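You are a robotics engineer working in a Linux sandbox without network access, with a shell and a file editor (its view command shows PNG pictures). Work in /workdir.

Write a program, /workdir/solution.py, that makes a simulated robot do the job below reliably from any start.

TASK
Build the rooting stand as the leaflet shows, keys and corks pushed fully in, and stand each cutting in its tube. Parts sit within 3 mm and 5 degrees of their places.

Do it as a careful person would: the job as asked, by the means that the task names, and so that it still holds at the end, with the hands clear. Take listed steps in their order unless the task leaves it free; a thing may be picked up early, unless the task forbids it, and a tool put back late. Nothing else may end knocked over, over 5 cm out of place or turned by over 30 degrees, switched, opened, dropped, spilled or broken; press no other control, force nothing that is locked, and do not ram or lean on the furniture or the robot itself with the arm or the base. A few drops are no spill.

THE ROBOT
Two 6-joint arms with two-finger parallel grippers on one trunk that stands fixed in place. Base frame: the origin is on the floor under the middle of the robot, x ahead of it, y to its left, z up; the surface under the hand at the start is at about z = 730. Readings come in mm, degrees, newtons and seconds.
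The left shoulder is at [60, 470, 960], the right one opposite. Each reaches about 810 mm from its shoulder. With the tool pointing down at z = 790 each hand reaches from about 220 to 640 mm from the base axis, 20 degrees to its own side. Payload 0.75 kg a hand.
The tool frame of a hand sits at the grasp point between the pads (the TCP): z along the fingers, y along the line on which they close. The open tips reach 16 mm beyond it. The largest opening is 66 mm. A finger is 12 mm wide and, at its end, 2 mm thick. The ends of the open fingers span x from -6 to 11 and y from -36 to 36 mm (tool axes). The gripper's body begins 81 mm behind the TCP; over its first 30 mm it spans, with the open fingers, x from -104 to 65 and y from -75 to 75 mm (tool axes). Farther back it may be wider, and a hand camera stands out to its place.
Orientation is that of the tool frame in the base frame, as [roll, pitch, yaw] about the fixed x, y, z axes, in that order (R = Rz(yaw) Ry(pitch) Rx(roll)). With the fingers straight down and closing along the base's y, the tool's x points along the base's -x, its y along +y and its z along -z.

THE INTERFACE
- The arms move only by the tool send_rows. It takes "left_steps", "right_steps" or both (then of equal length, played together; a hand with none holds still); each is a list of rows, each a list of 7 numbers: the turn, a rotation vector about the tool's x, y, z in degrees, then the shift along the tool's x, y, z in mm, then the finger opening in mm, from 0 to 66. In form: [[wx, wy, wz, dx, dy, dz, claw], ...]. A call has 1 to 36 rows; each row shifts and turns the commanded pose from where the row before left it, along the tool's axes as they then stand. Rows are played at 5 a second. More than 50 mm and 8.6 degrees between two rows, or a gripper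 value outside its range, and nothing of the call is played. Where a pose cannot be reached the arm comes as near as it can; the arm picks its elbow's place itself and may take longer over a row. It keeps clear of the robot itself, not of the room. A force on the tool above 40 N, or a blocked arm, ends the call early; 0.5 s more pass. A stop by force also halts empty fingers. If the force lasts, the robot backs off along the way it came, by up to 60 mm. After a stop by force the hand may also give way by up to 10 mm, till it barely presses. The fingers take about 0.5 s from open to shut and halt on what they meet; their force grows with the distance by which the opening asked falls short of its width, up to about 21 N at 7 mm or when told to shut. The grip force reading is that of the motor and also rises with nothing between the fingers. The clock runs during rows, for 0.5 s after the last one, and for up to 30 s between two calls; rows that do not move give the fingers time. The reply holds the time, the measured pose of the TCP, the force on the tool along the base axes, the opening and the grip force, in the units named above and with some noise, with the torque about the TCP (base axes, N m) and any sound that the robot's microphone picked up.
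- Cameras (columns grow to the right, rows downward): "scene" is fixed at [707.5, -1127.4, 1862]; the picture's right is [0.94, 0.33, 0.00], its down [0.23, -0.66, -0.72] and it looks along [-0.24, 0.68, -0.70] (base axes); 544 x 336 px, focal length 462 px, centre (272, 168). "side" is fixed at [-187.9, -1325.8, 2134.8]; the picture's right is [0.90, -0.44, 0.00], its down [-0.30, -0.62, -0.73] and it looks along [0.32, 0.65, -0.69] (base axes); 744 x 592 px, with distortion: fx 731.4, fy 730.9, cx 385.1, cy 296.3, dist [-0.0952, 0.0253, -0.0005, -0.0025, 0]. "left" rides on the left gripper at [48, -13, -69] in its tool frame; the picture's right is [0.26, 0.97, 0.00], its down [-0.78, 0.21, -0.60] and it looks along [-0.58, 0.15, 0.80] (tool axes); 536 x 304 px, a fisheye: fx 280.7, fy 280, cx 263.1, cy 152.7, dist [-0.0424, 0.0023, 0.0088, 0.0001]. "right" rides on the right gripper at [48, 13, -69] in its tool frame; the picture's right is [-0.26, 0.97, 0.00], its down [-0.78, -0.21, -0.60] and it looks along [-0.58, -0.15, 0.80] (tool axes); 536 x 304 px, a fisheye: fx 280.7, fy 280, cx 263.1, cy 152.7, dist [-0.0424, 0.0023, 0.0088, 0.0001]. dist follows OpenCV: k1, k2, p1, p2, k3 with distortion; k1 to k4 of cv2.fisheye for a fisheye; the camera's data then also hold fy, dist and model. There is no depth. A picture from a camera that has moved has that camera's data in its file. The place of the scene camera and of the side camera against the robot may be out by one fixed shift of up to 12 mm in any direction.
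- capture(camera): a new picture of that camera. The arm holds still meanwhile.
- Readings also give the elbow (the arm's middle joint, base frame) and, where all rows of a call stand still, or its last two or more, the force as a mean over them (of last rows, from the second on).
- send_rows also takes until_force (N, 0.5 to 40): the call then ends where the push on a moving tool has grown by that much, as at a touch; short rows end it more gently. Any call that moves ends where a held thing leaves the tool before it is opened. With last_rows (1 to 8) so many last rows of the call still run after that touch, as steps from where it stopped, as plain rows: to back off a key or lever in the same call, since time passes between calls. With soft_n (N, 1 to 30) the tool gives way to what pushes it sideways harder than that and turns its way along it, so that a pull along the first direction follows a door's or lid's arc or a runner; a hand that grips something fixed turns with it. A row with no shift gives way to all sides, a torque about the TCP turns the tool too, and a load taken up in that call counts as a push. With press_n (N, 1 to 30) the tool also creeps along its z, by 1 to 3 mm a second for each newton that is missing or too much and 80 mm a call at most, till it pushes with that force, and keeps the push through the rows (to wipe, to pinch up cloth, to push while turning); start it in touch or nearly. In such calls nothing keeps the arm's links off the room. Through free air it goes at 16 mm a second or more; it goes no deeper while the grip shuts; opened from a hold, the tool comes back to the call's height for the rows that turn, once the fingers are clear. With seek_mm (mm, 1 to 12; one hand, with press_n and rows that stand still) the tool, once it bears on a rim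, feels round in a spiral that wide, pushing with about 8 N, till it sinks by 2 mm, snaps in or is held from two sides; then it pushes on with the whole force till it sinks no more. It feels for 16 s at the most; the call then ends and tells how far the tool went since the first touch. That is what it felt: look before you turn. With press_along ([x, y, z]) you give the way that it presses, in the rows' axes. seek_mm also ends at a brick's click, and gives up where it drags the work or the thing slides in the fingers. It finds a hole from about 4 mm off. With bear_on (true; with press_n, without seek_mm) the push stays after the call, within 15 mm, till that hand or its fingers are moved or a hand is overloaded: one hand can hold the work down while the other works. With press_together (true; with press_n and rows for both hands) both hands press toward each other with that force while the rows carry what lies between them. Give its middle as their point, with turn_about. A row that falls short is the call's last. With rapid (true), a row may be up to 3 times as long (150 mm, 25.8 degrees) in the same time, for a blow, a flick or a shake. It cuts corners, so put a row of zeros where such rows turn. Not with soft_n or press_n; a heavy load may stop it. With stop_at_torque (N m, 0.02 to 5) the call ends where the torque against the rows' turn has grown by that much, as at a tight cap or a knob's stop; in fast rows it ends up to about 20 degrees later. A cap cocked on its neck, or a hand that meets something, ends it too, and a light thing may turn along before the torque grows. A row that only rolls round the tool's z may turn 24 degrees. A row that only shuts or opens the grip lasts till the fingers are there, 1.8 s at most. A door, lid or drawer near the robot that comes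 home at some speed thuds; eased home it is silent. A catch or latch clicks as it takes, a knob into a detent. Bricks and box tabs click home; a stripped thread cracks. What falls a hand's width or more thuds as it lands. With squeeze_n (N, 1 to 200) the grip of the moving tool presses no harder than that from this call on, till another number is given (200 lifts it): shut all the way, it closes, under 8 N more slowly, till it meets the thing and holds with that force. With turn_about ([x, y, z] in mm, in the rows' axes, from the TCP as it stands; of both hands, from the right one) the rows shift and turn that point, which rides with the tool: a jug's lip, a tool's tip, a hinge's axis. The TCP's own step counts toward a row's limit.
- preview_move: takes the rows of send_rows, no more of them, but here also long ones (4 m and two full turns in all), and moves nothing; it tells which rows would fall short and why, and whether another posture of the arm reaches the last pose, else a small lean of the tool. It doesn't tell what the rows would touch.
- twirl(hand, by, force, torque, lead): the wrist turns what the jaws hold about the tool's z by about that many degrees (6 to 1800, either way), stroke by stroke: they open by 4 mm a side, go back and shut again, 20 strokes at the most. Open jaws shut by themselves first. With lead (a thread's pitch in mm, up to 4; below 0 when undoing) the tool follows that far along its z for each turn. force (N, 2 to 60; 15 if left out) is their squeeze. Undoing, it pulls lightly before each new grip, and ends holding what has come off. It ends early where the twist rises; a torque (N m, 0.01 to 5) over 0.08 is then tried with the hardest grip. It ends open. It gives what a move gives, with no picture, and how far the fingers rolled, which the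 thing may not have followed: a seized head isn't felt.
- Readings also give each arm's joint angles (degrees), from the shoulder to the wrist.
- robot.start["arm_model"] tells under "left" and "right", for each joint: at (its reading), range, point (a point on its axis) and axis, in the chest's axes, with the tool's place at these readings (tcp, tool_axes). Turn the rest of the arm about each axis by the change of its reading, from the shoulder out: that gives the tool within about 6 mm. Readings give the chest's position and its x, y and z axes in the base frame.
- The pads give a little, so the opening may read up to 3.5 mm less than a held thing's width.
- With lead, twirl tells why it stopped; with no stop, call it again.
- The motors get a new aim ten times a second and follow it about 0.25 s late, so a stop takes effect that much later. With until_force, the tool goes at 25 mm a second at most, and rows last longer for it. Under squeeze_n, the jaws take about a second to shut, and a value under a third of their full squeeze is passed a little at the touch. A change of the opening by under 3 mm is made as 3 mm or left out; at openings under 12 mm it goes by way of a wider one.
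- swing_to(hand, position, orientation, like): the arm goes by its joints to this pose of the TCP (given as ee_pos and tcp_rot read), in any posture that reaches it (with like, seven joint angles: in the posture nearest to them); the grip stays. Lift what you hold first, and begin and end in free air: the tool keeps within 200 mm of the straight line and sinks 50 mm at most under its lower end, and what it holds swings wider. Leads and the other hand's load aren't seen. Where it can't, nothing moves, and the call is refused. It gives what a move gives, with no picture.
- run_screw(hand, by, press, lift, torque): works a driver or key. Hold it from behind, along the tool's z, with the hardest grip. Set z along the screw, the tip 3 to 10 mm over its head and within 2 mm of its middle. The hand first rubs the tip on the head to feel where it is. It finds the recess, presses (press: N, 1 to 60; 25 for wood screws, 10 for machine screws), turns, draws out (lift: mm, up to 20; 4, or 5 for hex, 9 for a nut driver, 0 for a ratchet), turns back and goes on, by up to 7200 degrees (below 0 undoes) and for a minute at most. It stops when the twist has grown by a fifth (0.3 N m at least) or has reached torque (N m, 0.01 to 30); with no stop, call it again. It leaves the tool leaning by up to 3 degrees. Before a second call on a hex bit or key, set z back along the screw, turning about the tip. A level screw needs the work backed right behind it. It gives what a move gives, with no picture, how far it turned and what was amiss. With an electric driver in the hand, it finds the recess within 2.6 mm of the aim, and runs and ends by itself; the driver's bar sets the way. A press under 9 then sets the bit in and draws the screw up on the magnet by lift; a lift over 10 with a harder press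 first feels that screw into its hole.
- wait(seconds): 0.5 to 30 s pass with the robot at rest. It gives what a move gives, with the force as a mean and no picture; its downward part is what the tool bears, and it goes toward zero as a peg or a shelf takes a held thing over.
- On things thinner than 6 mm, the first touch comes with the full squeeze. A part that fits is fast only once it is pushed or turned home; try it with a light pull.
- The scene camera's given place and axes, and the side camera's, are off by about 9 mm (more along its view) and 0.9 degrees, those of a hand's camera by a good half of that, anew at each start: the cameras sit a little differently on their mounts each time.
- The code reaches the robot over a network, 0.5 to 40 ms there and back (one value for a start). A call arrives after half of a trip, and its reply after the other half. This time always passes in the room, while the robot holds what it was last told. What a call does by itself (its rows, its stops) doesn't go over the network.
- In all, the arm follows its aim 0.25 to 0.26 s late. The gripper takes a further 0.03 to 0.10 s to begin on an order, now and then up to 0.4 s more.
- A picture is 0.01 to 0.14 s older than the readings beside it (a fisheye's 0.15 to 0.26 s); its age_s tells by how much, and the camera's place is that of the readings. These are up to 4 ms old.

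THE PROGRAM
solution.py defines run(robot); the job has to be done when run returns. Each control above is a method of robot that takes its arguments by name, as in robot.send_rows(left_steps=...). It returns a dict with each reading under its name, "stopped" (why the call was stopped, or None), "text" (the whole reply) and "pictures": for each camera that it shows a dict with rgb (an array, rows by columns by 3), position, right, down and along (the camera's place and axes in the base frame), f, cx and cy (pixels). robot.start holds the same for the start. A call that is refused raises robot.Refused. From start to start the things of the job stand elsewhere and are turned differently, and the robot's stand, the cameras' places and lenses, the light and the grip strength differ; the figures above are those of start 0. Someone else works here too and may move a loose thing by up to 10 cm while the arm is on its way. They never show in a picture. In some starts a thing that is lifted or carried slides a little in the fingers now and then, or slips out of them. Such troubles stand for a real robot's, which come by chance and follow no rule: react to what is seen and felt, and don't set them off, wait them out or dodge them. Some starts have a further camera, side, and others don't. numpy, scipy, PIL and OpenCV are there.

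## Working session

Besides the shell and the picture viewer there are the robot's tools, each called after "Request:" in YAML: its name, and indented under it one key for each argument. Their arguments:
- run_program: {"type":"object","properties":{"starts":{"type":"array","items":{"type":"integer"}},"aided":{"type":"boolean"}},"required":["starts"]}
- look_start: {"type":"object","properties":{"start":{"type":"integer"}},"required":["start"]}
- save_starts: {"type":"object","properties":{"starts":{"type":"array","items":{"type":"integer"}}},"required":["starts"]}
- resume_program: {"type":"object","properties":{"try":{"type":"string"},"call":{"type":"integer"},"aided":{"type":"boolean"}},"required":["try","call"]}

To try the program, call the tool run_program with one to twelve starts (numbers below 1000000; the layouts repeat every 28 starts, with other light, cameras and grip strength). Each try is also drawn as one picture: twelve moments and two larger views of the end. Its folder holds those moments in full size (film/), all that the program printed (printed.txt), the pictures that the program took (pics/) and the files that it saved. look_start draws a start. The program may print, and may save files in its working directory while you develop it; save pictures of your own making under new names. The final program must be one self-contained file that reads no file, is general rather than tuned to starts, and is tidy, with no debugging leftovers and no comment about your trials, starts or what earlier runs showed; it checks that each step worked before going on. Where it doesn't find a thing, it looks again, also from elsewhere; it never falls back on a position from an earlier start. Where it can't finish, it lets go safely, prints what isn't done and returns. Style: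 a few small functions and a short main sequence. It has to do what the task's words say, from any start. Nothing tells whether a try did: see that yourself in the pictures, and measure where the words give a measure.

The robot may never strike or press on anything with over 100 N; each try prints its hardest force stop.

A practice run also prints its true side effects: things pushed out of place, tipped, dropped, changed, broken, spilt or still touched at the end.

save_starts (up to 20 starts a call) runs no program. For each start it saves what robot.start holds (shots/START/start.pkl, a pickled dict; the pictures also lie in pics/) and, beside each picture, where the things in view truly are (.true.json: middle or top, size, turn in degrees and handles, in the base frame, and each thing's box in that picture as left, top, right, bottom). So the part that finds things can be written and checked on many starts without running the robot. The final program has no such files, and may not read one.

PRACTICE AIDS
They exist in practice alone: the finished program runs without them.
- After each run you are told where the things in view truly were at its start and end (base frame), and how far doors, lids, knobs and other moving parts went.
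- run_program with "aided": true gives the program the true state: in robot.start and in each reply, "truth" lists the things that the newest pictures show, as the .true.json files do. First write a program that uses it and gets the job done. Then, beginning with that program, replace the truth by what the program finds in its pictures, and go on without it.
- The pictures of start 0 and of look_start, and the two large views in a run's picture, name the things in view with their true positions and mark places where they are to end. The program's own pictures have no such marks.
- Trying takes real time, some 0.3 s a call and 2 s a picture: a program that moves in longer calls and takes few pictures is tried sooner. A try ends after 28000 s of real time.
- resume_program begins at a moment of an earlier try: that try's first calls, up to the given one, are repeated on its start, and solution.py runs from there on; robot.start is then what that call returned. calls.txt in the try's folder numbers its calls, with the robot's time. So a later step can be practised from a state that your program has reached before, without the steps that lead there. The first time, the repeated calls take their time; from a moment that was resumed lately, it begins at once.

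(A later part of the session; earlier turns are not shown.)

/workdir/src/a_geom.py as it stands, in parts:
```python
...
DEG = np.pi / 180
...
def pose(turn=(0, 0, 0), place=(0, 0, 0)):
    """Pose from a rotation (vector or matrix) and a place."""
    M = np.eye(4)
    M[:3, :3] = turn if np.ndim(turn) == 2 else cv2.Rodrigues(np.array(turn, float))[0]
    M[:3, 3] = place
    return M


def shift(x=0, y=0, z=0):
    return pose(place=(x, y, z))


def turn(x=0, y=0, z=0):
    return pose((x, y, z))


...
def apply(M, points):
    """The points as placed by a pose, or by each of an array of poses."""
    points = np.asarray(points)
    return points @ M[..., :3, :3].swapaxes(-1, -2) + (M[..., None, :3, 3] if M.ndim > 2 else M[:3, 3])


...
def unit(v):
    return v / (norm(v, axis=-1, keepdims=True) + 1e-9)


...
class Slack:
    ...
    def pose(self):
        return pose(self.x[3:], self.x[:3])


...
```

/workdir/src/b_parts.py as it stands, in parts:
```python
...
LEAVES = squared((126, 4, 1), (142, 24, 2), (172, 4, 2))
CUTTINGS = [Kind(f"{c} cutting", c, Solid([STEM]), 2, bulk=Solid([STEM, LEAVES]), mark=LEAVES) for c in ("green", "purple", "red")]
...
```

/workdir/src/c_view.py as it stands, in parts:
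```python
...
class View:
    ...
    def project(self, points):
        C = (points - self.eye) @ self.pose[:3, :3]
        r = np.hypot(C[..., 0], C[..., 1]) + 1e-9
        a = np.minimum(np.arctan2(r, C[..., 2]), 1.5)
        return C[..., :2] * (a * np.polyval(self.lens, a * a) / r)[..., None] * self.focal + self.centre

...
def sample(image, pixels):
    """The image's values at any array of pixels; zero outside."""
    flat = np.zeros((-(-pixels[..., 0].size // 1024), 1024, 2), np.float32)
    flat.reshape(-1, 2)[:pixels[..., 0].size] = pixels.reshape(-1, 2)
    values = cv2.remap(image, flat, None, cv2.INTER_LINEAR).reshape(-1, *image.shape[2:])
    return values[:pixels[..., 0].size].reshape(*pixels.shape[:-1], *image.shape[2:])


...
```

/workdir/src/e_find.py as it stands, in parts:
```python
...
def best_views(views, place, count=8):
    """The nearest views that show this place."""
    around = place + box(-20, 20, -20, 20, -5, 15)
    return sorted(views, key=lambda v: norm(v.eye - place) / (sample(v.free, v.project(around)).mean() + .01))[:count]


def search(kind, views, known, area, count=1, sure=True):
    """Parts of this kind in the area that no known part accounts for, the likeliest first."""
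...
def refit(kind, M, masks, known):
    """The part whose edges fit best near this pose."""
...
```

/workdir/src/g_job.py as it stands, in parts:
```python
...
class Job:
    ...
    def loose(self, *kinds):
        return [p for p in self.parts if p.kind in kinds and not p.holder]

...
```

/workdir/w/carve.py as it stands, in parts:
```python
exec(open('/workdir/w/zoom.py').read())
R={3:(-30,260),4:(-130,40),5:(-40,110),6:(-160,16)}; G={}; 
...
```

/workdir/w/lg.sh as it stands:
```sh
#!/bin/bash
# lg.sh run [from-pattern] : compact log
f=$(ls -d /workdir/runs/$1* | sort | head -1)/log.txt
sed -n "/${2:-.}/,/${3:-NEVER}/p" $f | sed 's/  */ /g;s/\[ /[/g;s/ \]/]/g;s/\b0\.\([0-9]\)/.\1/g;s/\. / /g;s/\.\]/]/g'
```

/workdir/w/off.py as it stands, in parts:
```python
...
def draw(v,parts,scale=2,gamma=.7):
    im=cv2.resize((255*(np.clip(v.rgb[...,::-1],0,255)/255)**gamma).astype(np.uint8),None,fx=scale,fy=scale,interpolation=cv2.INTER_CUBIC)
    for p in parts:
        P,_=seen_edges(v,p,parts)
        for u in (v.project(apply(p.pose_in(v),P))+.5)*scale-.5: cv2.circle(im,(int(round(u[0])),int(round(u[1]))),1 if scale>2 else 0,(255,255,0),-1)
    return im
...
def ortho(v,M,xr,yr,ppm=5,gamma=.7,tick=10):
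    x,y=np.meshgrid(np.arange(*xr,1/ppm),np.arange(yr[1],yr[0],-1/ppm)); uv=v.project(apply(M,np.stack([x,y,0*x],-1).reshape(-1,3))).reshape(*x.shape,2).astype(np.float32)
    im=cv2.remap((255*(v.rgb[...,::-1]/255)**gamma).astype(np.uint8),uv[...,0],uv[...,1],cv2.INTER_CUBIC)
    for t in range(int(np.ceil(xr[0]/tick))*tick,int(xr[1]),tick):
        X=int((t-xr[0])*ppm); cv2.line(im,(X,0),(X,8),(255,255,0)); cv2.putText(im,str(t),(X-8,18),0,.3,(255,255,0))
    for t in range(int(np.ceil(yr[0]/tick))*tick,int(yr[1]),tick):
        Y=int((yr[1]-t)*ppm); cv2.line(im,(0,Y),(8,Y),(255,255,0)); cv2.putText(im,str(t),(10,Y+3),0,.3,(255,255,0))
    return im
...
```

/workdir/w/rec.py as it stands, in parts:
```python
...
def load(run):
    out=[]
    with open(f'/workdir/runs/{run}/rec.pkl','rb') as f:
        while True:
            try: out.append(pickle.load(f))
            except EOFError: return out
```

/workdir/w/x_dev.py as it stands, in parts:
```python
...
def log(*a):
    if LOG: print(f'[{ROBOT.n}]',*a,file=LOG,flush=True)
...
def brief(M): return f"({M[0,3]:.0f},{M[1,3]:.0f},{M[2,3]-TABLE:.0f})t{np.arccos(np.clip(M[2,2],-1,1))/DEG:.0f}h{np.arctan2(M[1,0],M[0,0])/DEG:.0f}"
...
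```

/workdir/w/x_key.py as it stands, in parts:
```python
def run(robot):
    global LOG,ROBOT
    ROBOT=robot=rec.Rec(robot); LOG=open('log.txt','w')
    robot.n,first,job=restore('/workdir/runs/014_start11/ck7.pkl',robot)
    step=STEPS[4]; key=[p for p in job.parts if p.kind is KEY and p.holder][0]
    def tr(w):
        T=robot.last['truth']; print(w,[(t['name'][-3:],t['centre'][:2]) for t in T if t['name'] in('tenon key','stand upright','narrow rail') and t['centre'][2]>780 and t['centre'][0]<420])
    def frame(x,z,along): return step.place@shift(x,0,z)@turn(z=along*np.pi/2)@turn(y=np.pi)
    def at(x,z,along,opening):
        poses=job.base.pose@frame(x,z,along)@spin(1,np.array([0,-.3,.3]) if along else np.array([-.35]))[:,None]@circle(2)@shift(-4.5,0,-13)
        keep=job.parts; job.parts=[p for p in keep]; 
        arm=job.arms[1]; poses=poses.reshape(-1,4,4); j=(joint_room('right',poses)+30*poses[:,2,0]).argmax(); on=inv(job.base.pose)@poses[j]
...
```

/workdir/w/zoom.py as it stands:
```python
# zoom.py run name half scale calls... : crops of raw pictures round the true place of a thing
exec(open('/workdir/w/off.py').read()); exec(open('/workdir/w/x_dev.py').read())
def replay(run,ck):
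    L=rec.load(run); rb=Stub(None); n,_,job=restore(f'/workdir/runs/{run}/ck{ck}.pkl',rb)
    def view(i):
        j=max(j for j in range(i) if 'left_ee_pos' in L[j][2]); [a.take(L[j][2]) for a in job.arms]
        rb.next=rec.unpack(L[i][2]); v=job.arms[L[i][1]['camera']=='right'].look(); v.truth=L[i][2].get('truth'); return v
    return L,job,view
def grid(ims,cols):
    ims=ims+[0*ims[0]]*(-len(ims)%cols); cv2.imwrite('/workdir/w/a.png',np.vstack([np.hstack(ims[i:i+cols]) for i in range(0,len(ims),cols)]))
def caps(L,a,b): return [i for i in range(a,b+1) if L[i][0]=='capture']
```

View /workdir/w/a.png

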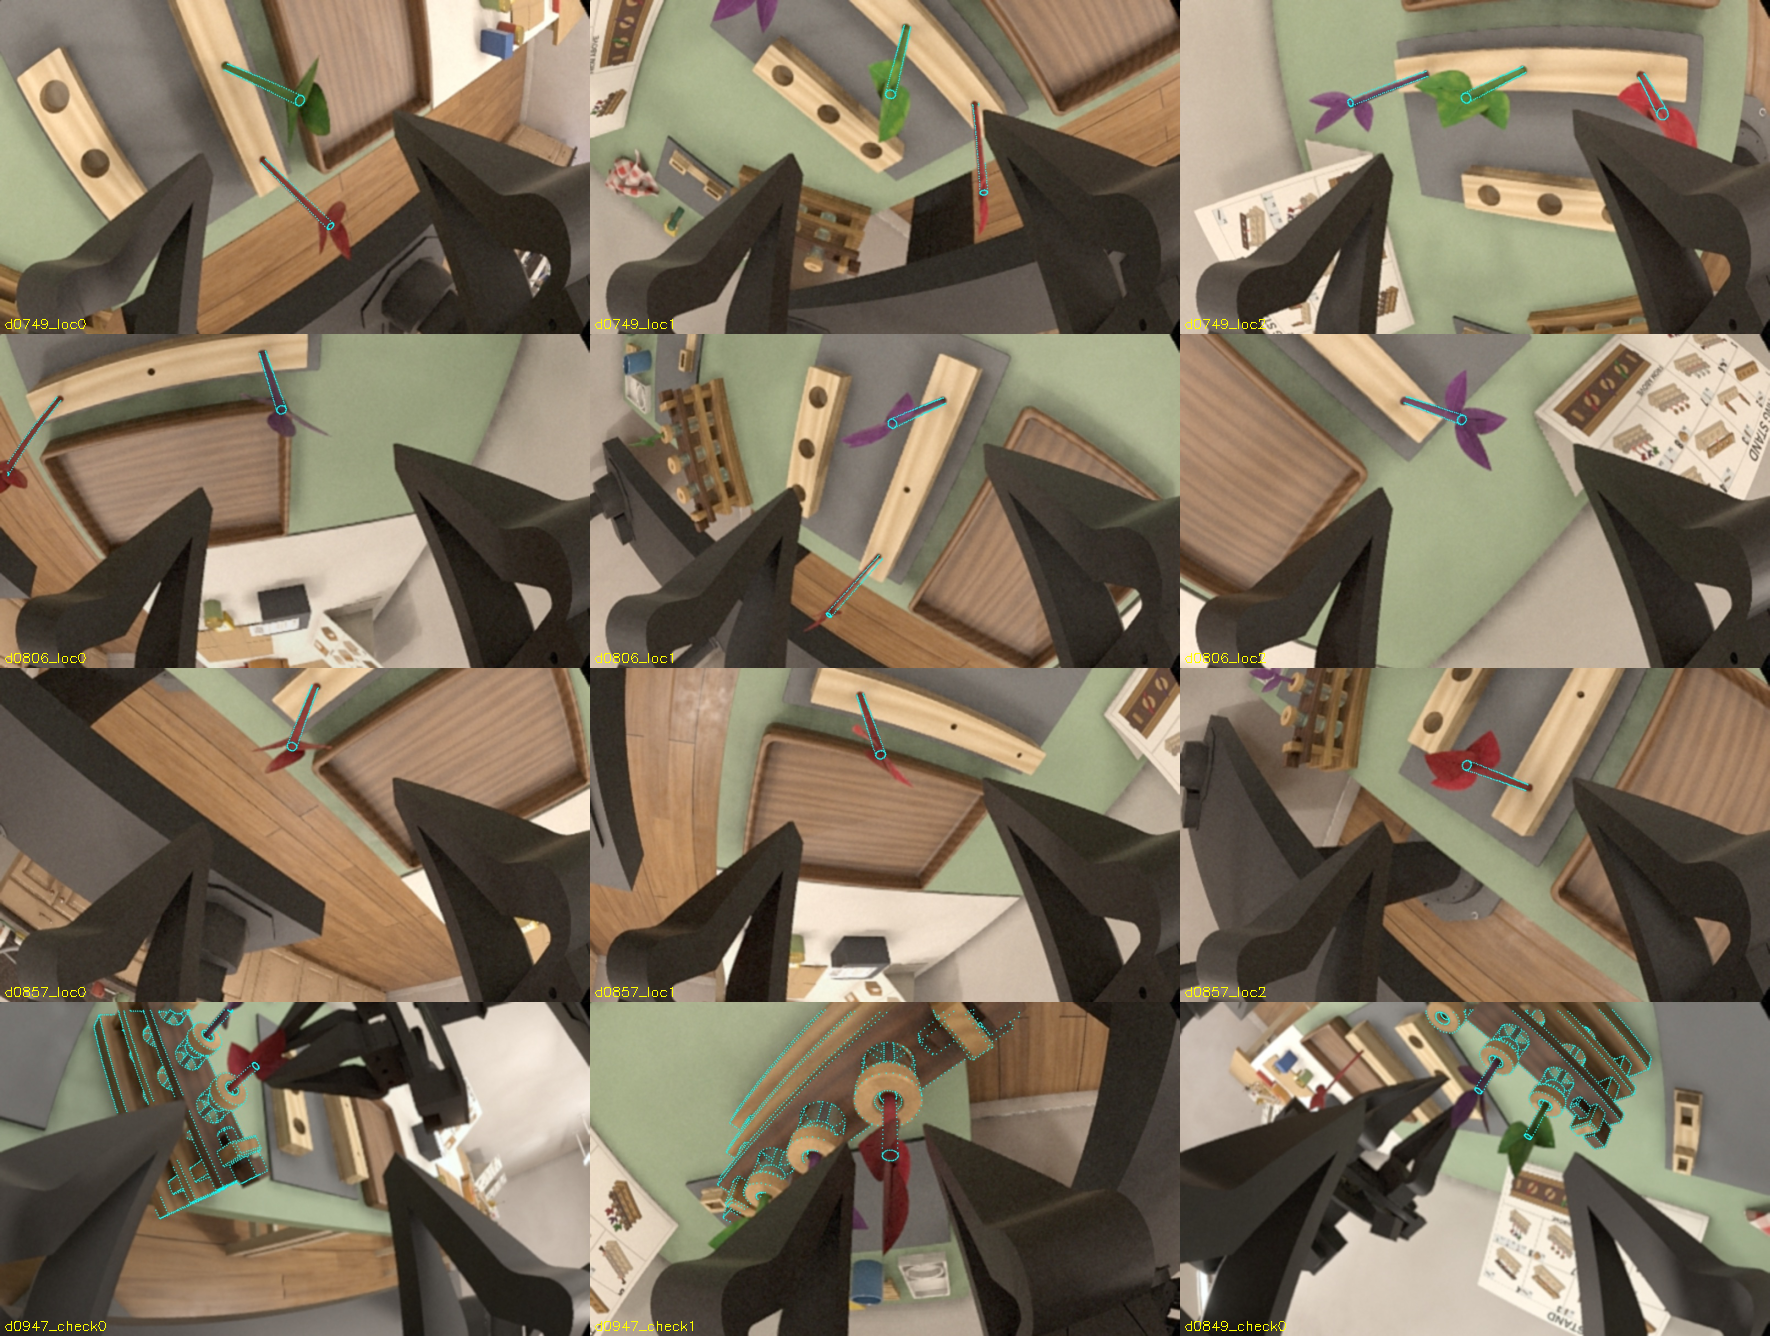

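```bash
cd /workdir; cat > w/cu1.py <<'E'
exec(open('/workdir/w/zoom.py').read())
L,job,view=replay('014_start11',15); ims=[]
for a,b in((750,762),(807,825),(858,877)):
    for i in caps(L,a,b):
        if L[i][1]['camera']=='right':
            v=view(i); ims.append(cv2.putText(draw(v,[],1),str(i),(5,20),0,.6,(0,255,255))); t=[t for t in v.truth if 'cutting' in t['name']]; t=min(t,key=lambda t:norm(t['centre']-v.hand[:3,3]))
            print(i,v.hand[:3,3],'y heading',(np.arctan2(v.hand[1,1],v.hand[0,1])/DEG).round(),v.hand[:3,2],t['centre'],t['yaw'],t['tilt'])
grid(ims,3)
E
python3 w/cu1.py
```

```text
753 [ 522.8 -332.3  892.4] y heading 64.0 [-0.4  0.2 -0.9] [499.0, -327.0, 830.0] -29.0 1
755 [ 517.1 -328.7  881.4] y heading 64.0 [-0.4  0.2 -0.9] [499.0, -327.0, 830.0] -29.0 1
811 [ 581.9 -306.2  890.5] y heading -115.0 [ 0.3 -0.2 -0.9] [606.0, -321.0, 831.0] -71.0 4
814 [ 590.3 -311.6  878. ] y heading -114.0 [ 0.3 -0.2 -0.9] [606.0, -321.0, 831.0] -103.0 4
825 [379.3  11.4 978. ] y heading 1.0 [-0.   0.4 -0.9] [380.0, 20.0, 949.0] -2.0 3
862 [ 400.2 -320.2  901.4] y heading -121.0 [-0.1  0.1 -1. ] [399.0, -327.0, 829.0] -29.0 2
864 [ 401.1 -321.1  883.9] y heading -120.0 [-0.1  0.1 -1. ] [399.0, -327.0, 829.0] -29.0 2
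877 [332.7  -7.  975.6] y heading -179.0 [-0.   0.2 -1. ] [328.0, -11.0, 936.0] -88.0 6
```

View /workdir/w/a.png

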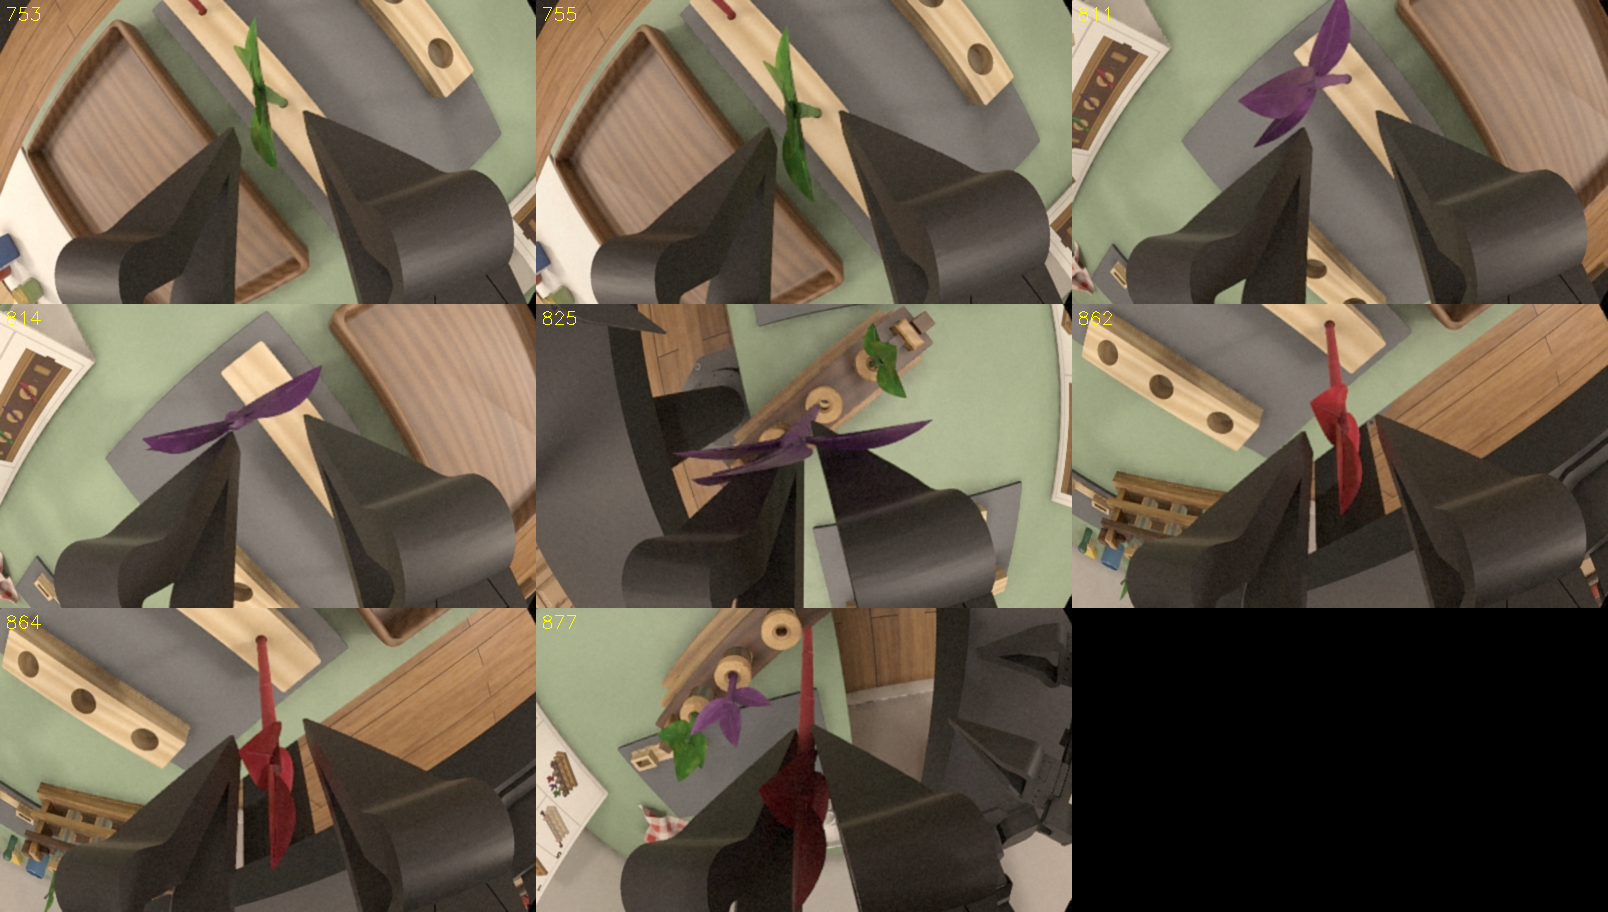

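```bash
cd /workdir; cat > w/cu2.py <<'E'
exec(open('/workdir/w/zoom.py').read())
L,job,view=replay('014_start11',14); ims=[]
vs=[view(i) for i in caps(L,2,50)+caps(L,741,749)]
for k in CUTTINGS:
    p=job.loose(k)[0]; near=best_views(vs,p.middle,8); masks={v:v.free for v in near}
    M=shift(*p.pose[:3,3])@turn(z=-29*DEG); q=refit(k,M,masks,[]); M=q.pose
    for ax in(1,0):
        sc=lambda v:-abs(unit(v.eye-q.middle)@M[:3,ax])*sample(v.free,v.project(apply(M,LEAVES))).min()/norm(v.eye-q.middle)**.5
        for v in sorted(vs,key=sc)[:2 if ax else 1]:
            ims.append(ortho(v,M@turn(z=0 if ax else np.pi/2)@turn(x=np.pi/2),(-40,40),(90,185),4.5))
    print(k.name,brief(M))
grid(ims,5)
E
python3 w/cu2.py
```

```text
green cutting (503,-321,8)t1h-25
purple cutting (604,-318,9)t1h-27
red cutting (403,-323,11)t1h-28
```

View /workdir/w/a.png

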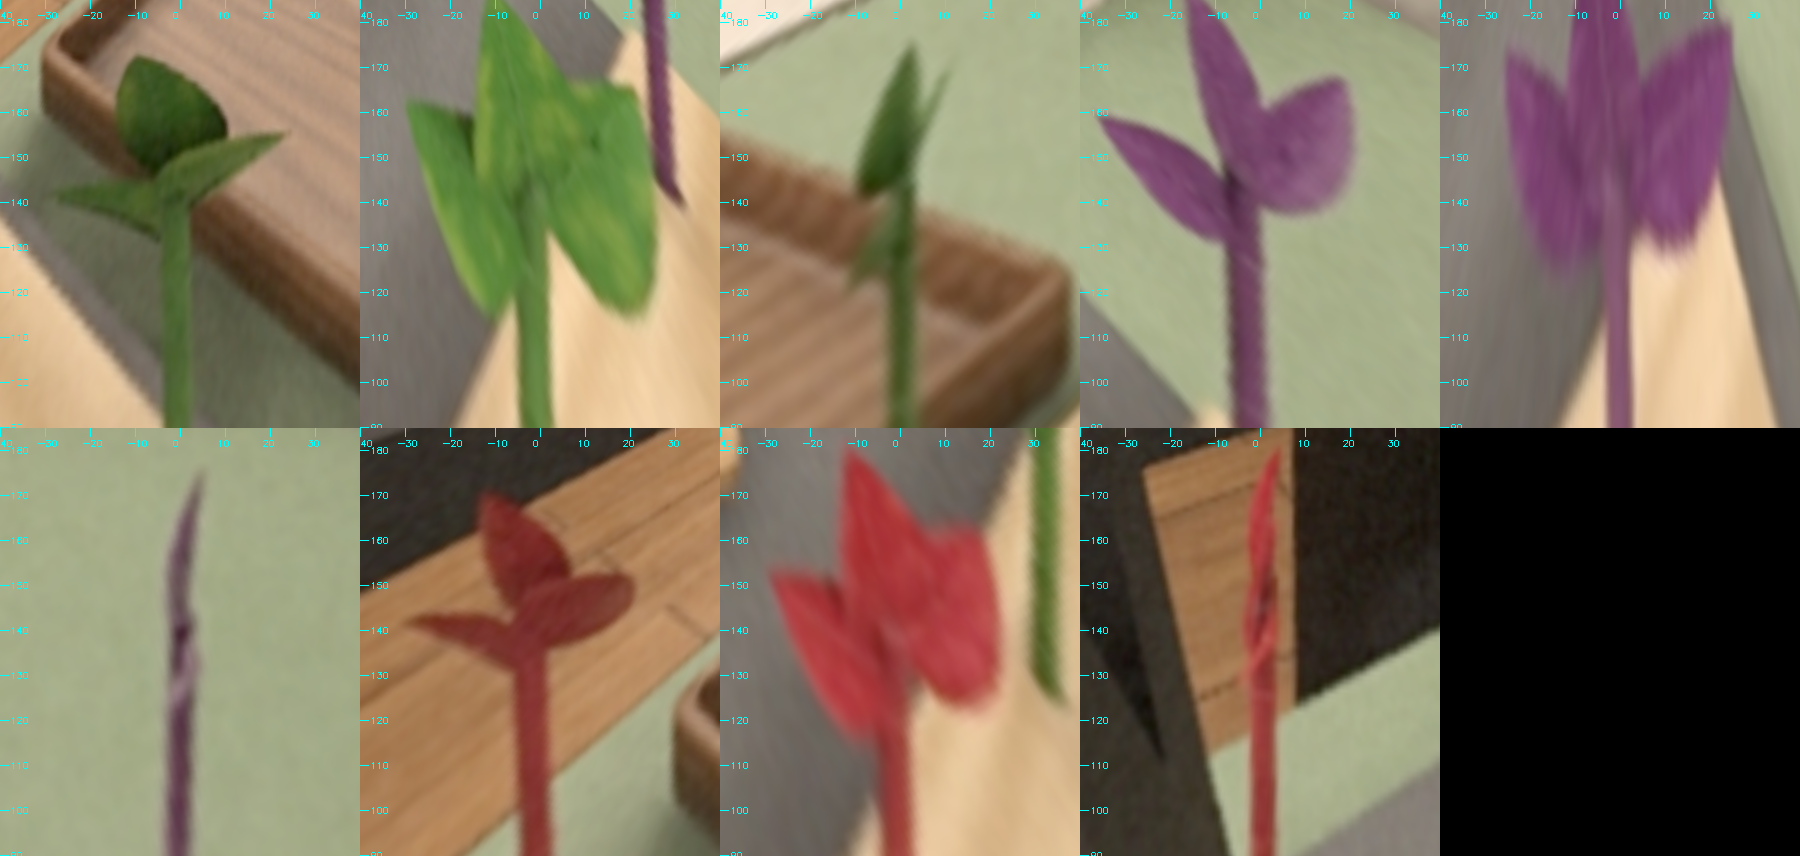

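```bash
cd /workdir; python3 - <<'E'
import glob,re,collections
D=collections.defaultdict(list); S=collections.defaultdict(list); T=collections.defaultdict(list)
for f in glob.glob('runs/014_*/log.txt'):
    for l in open(f):
        if '==== stage' in l: st=int(l.split()[3]); k={1:'base',2:'up',3:'up',4:'wide',5:'narrow',6:'key',7:'key'}.get(st) or ('tube' if st<11 else 'cork' if st<14 else 'cut')
        m=re.search(r'checked (\S+) .* m(\S+) base (\S+)',l)
        if m: D[k].append(f'{m[1]}/{m[2][2:]}/{m[3][2:]}')
        m=re.search(r'sight .* m(\S+) hand .*h\S+ (0\.\d+)',l)
        if m: S[k].append(f'{m[1][2:]}/{m[2][2:]}')
        m=re.search(r'took .* m(0\S+) comf',l)
        if m: T[k].append(m[1][2:])
for n,X in(('check',D),('sight',S),('take',T)):
    for k,v in X.items(): print(n,k,' '.join(v))
E
bash w/lg.sh 014_start26 'stage 1 ' 'stage 2' | grep -v ' line \| go '; bash w/lg.sh 014_start5 'stage 1 ' 'stage 2' | grep -v ' line \| go '; python3 - <<'E'
exec(open('/workdir/w/zoom.py').read())
for s in(26,5):
    L=rec.load(f'014_start{s}'); last=None
    for i in range(45,80):
        b=[(t['centre'],t['yaw']) for t in L[i][2].get('truth') or [] if t['name']=='stand base']
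        if b and b!=last: print(s,i,b); last=b
E
```

```text
[50] ==== stage 1 cpu 39
[51] grip 66 66.0 
[57] search base ['(475,77,2)t0h174 .70+.78']
[57] located base (475,77,2)t0h174
[58] grip 34.6 35.1 
[60] FAIL the base has been moved
[61] grip 66 66.0 
[67] search base ['(393,48,0)t0h-6 .72+.69']
[67] located base (393,48,0)t0h-6
[68] grip 34.6 35.1 
[77] grip 0 24.0 
[77] took base m0.73 comfort .07 w24.6 lean 0 (393,50,-2)t0h-6
[80] grip 34.6 34.8 
[82] grip 66 66.0 
[88] search base ['(346,20,1)t0h30 .74+.78']
[88] located base (346,20,1)t0h30
[88] ck 2
[88] ==== stage 2 cpu 42
[50] ==== stage 1 cpu 41
[50] grip 66 66.1 
[56] search base ['(506,-10,-2)t0h-167 .75+.77']
[56] located base (506,-10,-2)t0h-167
[57] grip 34.6 34.9 
[60] FAIL the base has been moved
[61] grip 66 66.1 
[67] search base ['(437,-24,1)t0h14 .75+.76']
[67] located base (437,-24,1)t0h14
[68] grip 34.6 34.9 
[74] grip 0 23.8 
[74] took base m0.65 comfort .06 w24.6 lean 0 (437,-25,1)t0h15
[77] grip 34.6 34.7 
[79] grip 66 65.7 
[85] search base ['(392,14,0)t0h30 .73+.78']
[85] located base (392,14,0)t0h30
[85] ck 2
[85] ==== stage 2 cpu 44
26 45 [([475.0, 77.0, 740.0], -6.0)]
26 59 [([394.0, 48.0, 740.0], -6.0)]
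26 77 [([394.0, 49.0, 740.0], -6.0)]
26 78 [([347.0, 20.0, 742.0], 29.0)]
26 79 [([346.0, 20.0, 740.0], 30.0)]
5 45 [([498.0, -8.0, 740.0], 13.0)]
5 59 [([430.0, -22.0, 740.0], 14.0)]
5 74 [([430.0, -24.0, 740.0], 15.0)]
5 75 [([390.0, 12.0, 740.0], 29.0)]
5 76 [([385.0, 16.0, 740.0], 30.0)]Traceback (most recent call last):
  File "<stdin>", line 5, in <module>
ValueError: invalid literal for int() with base 10: 'in'
```

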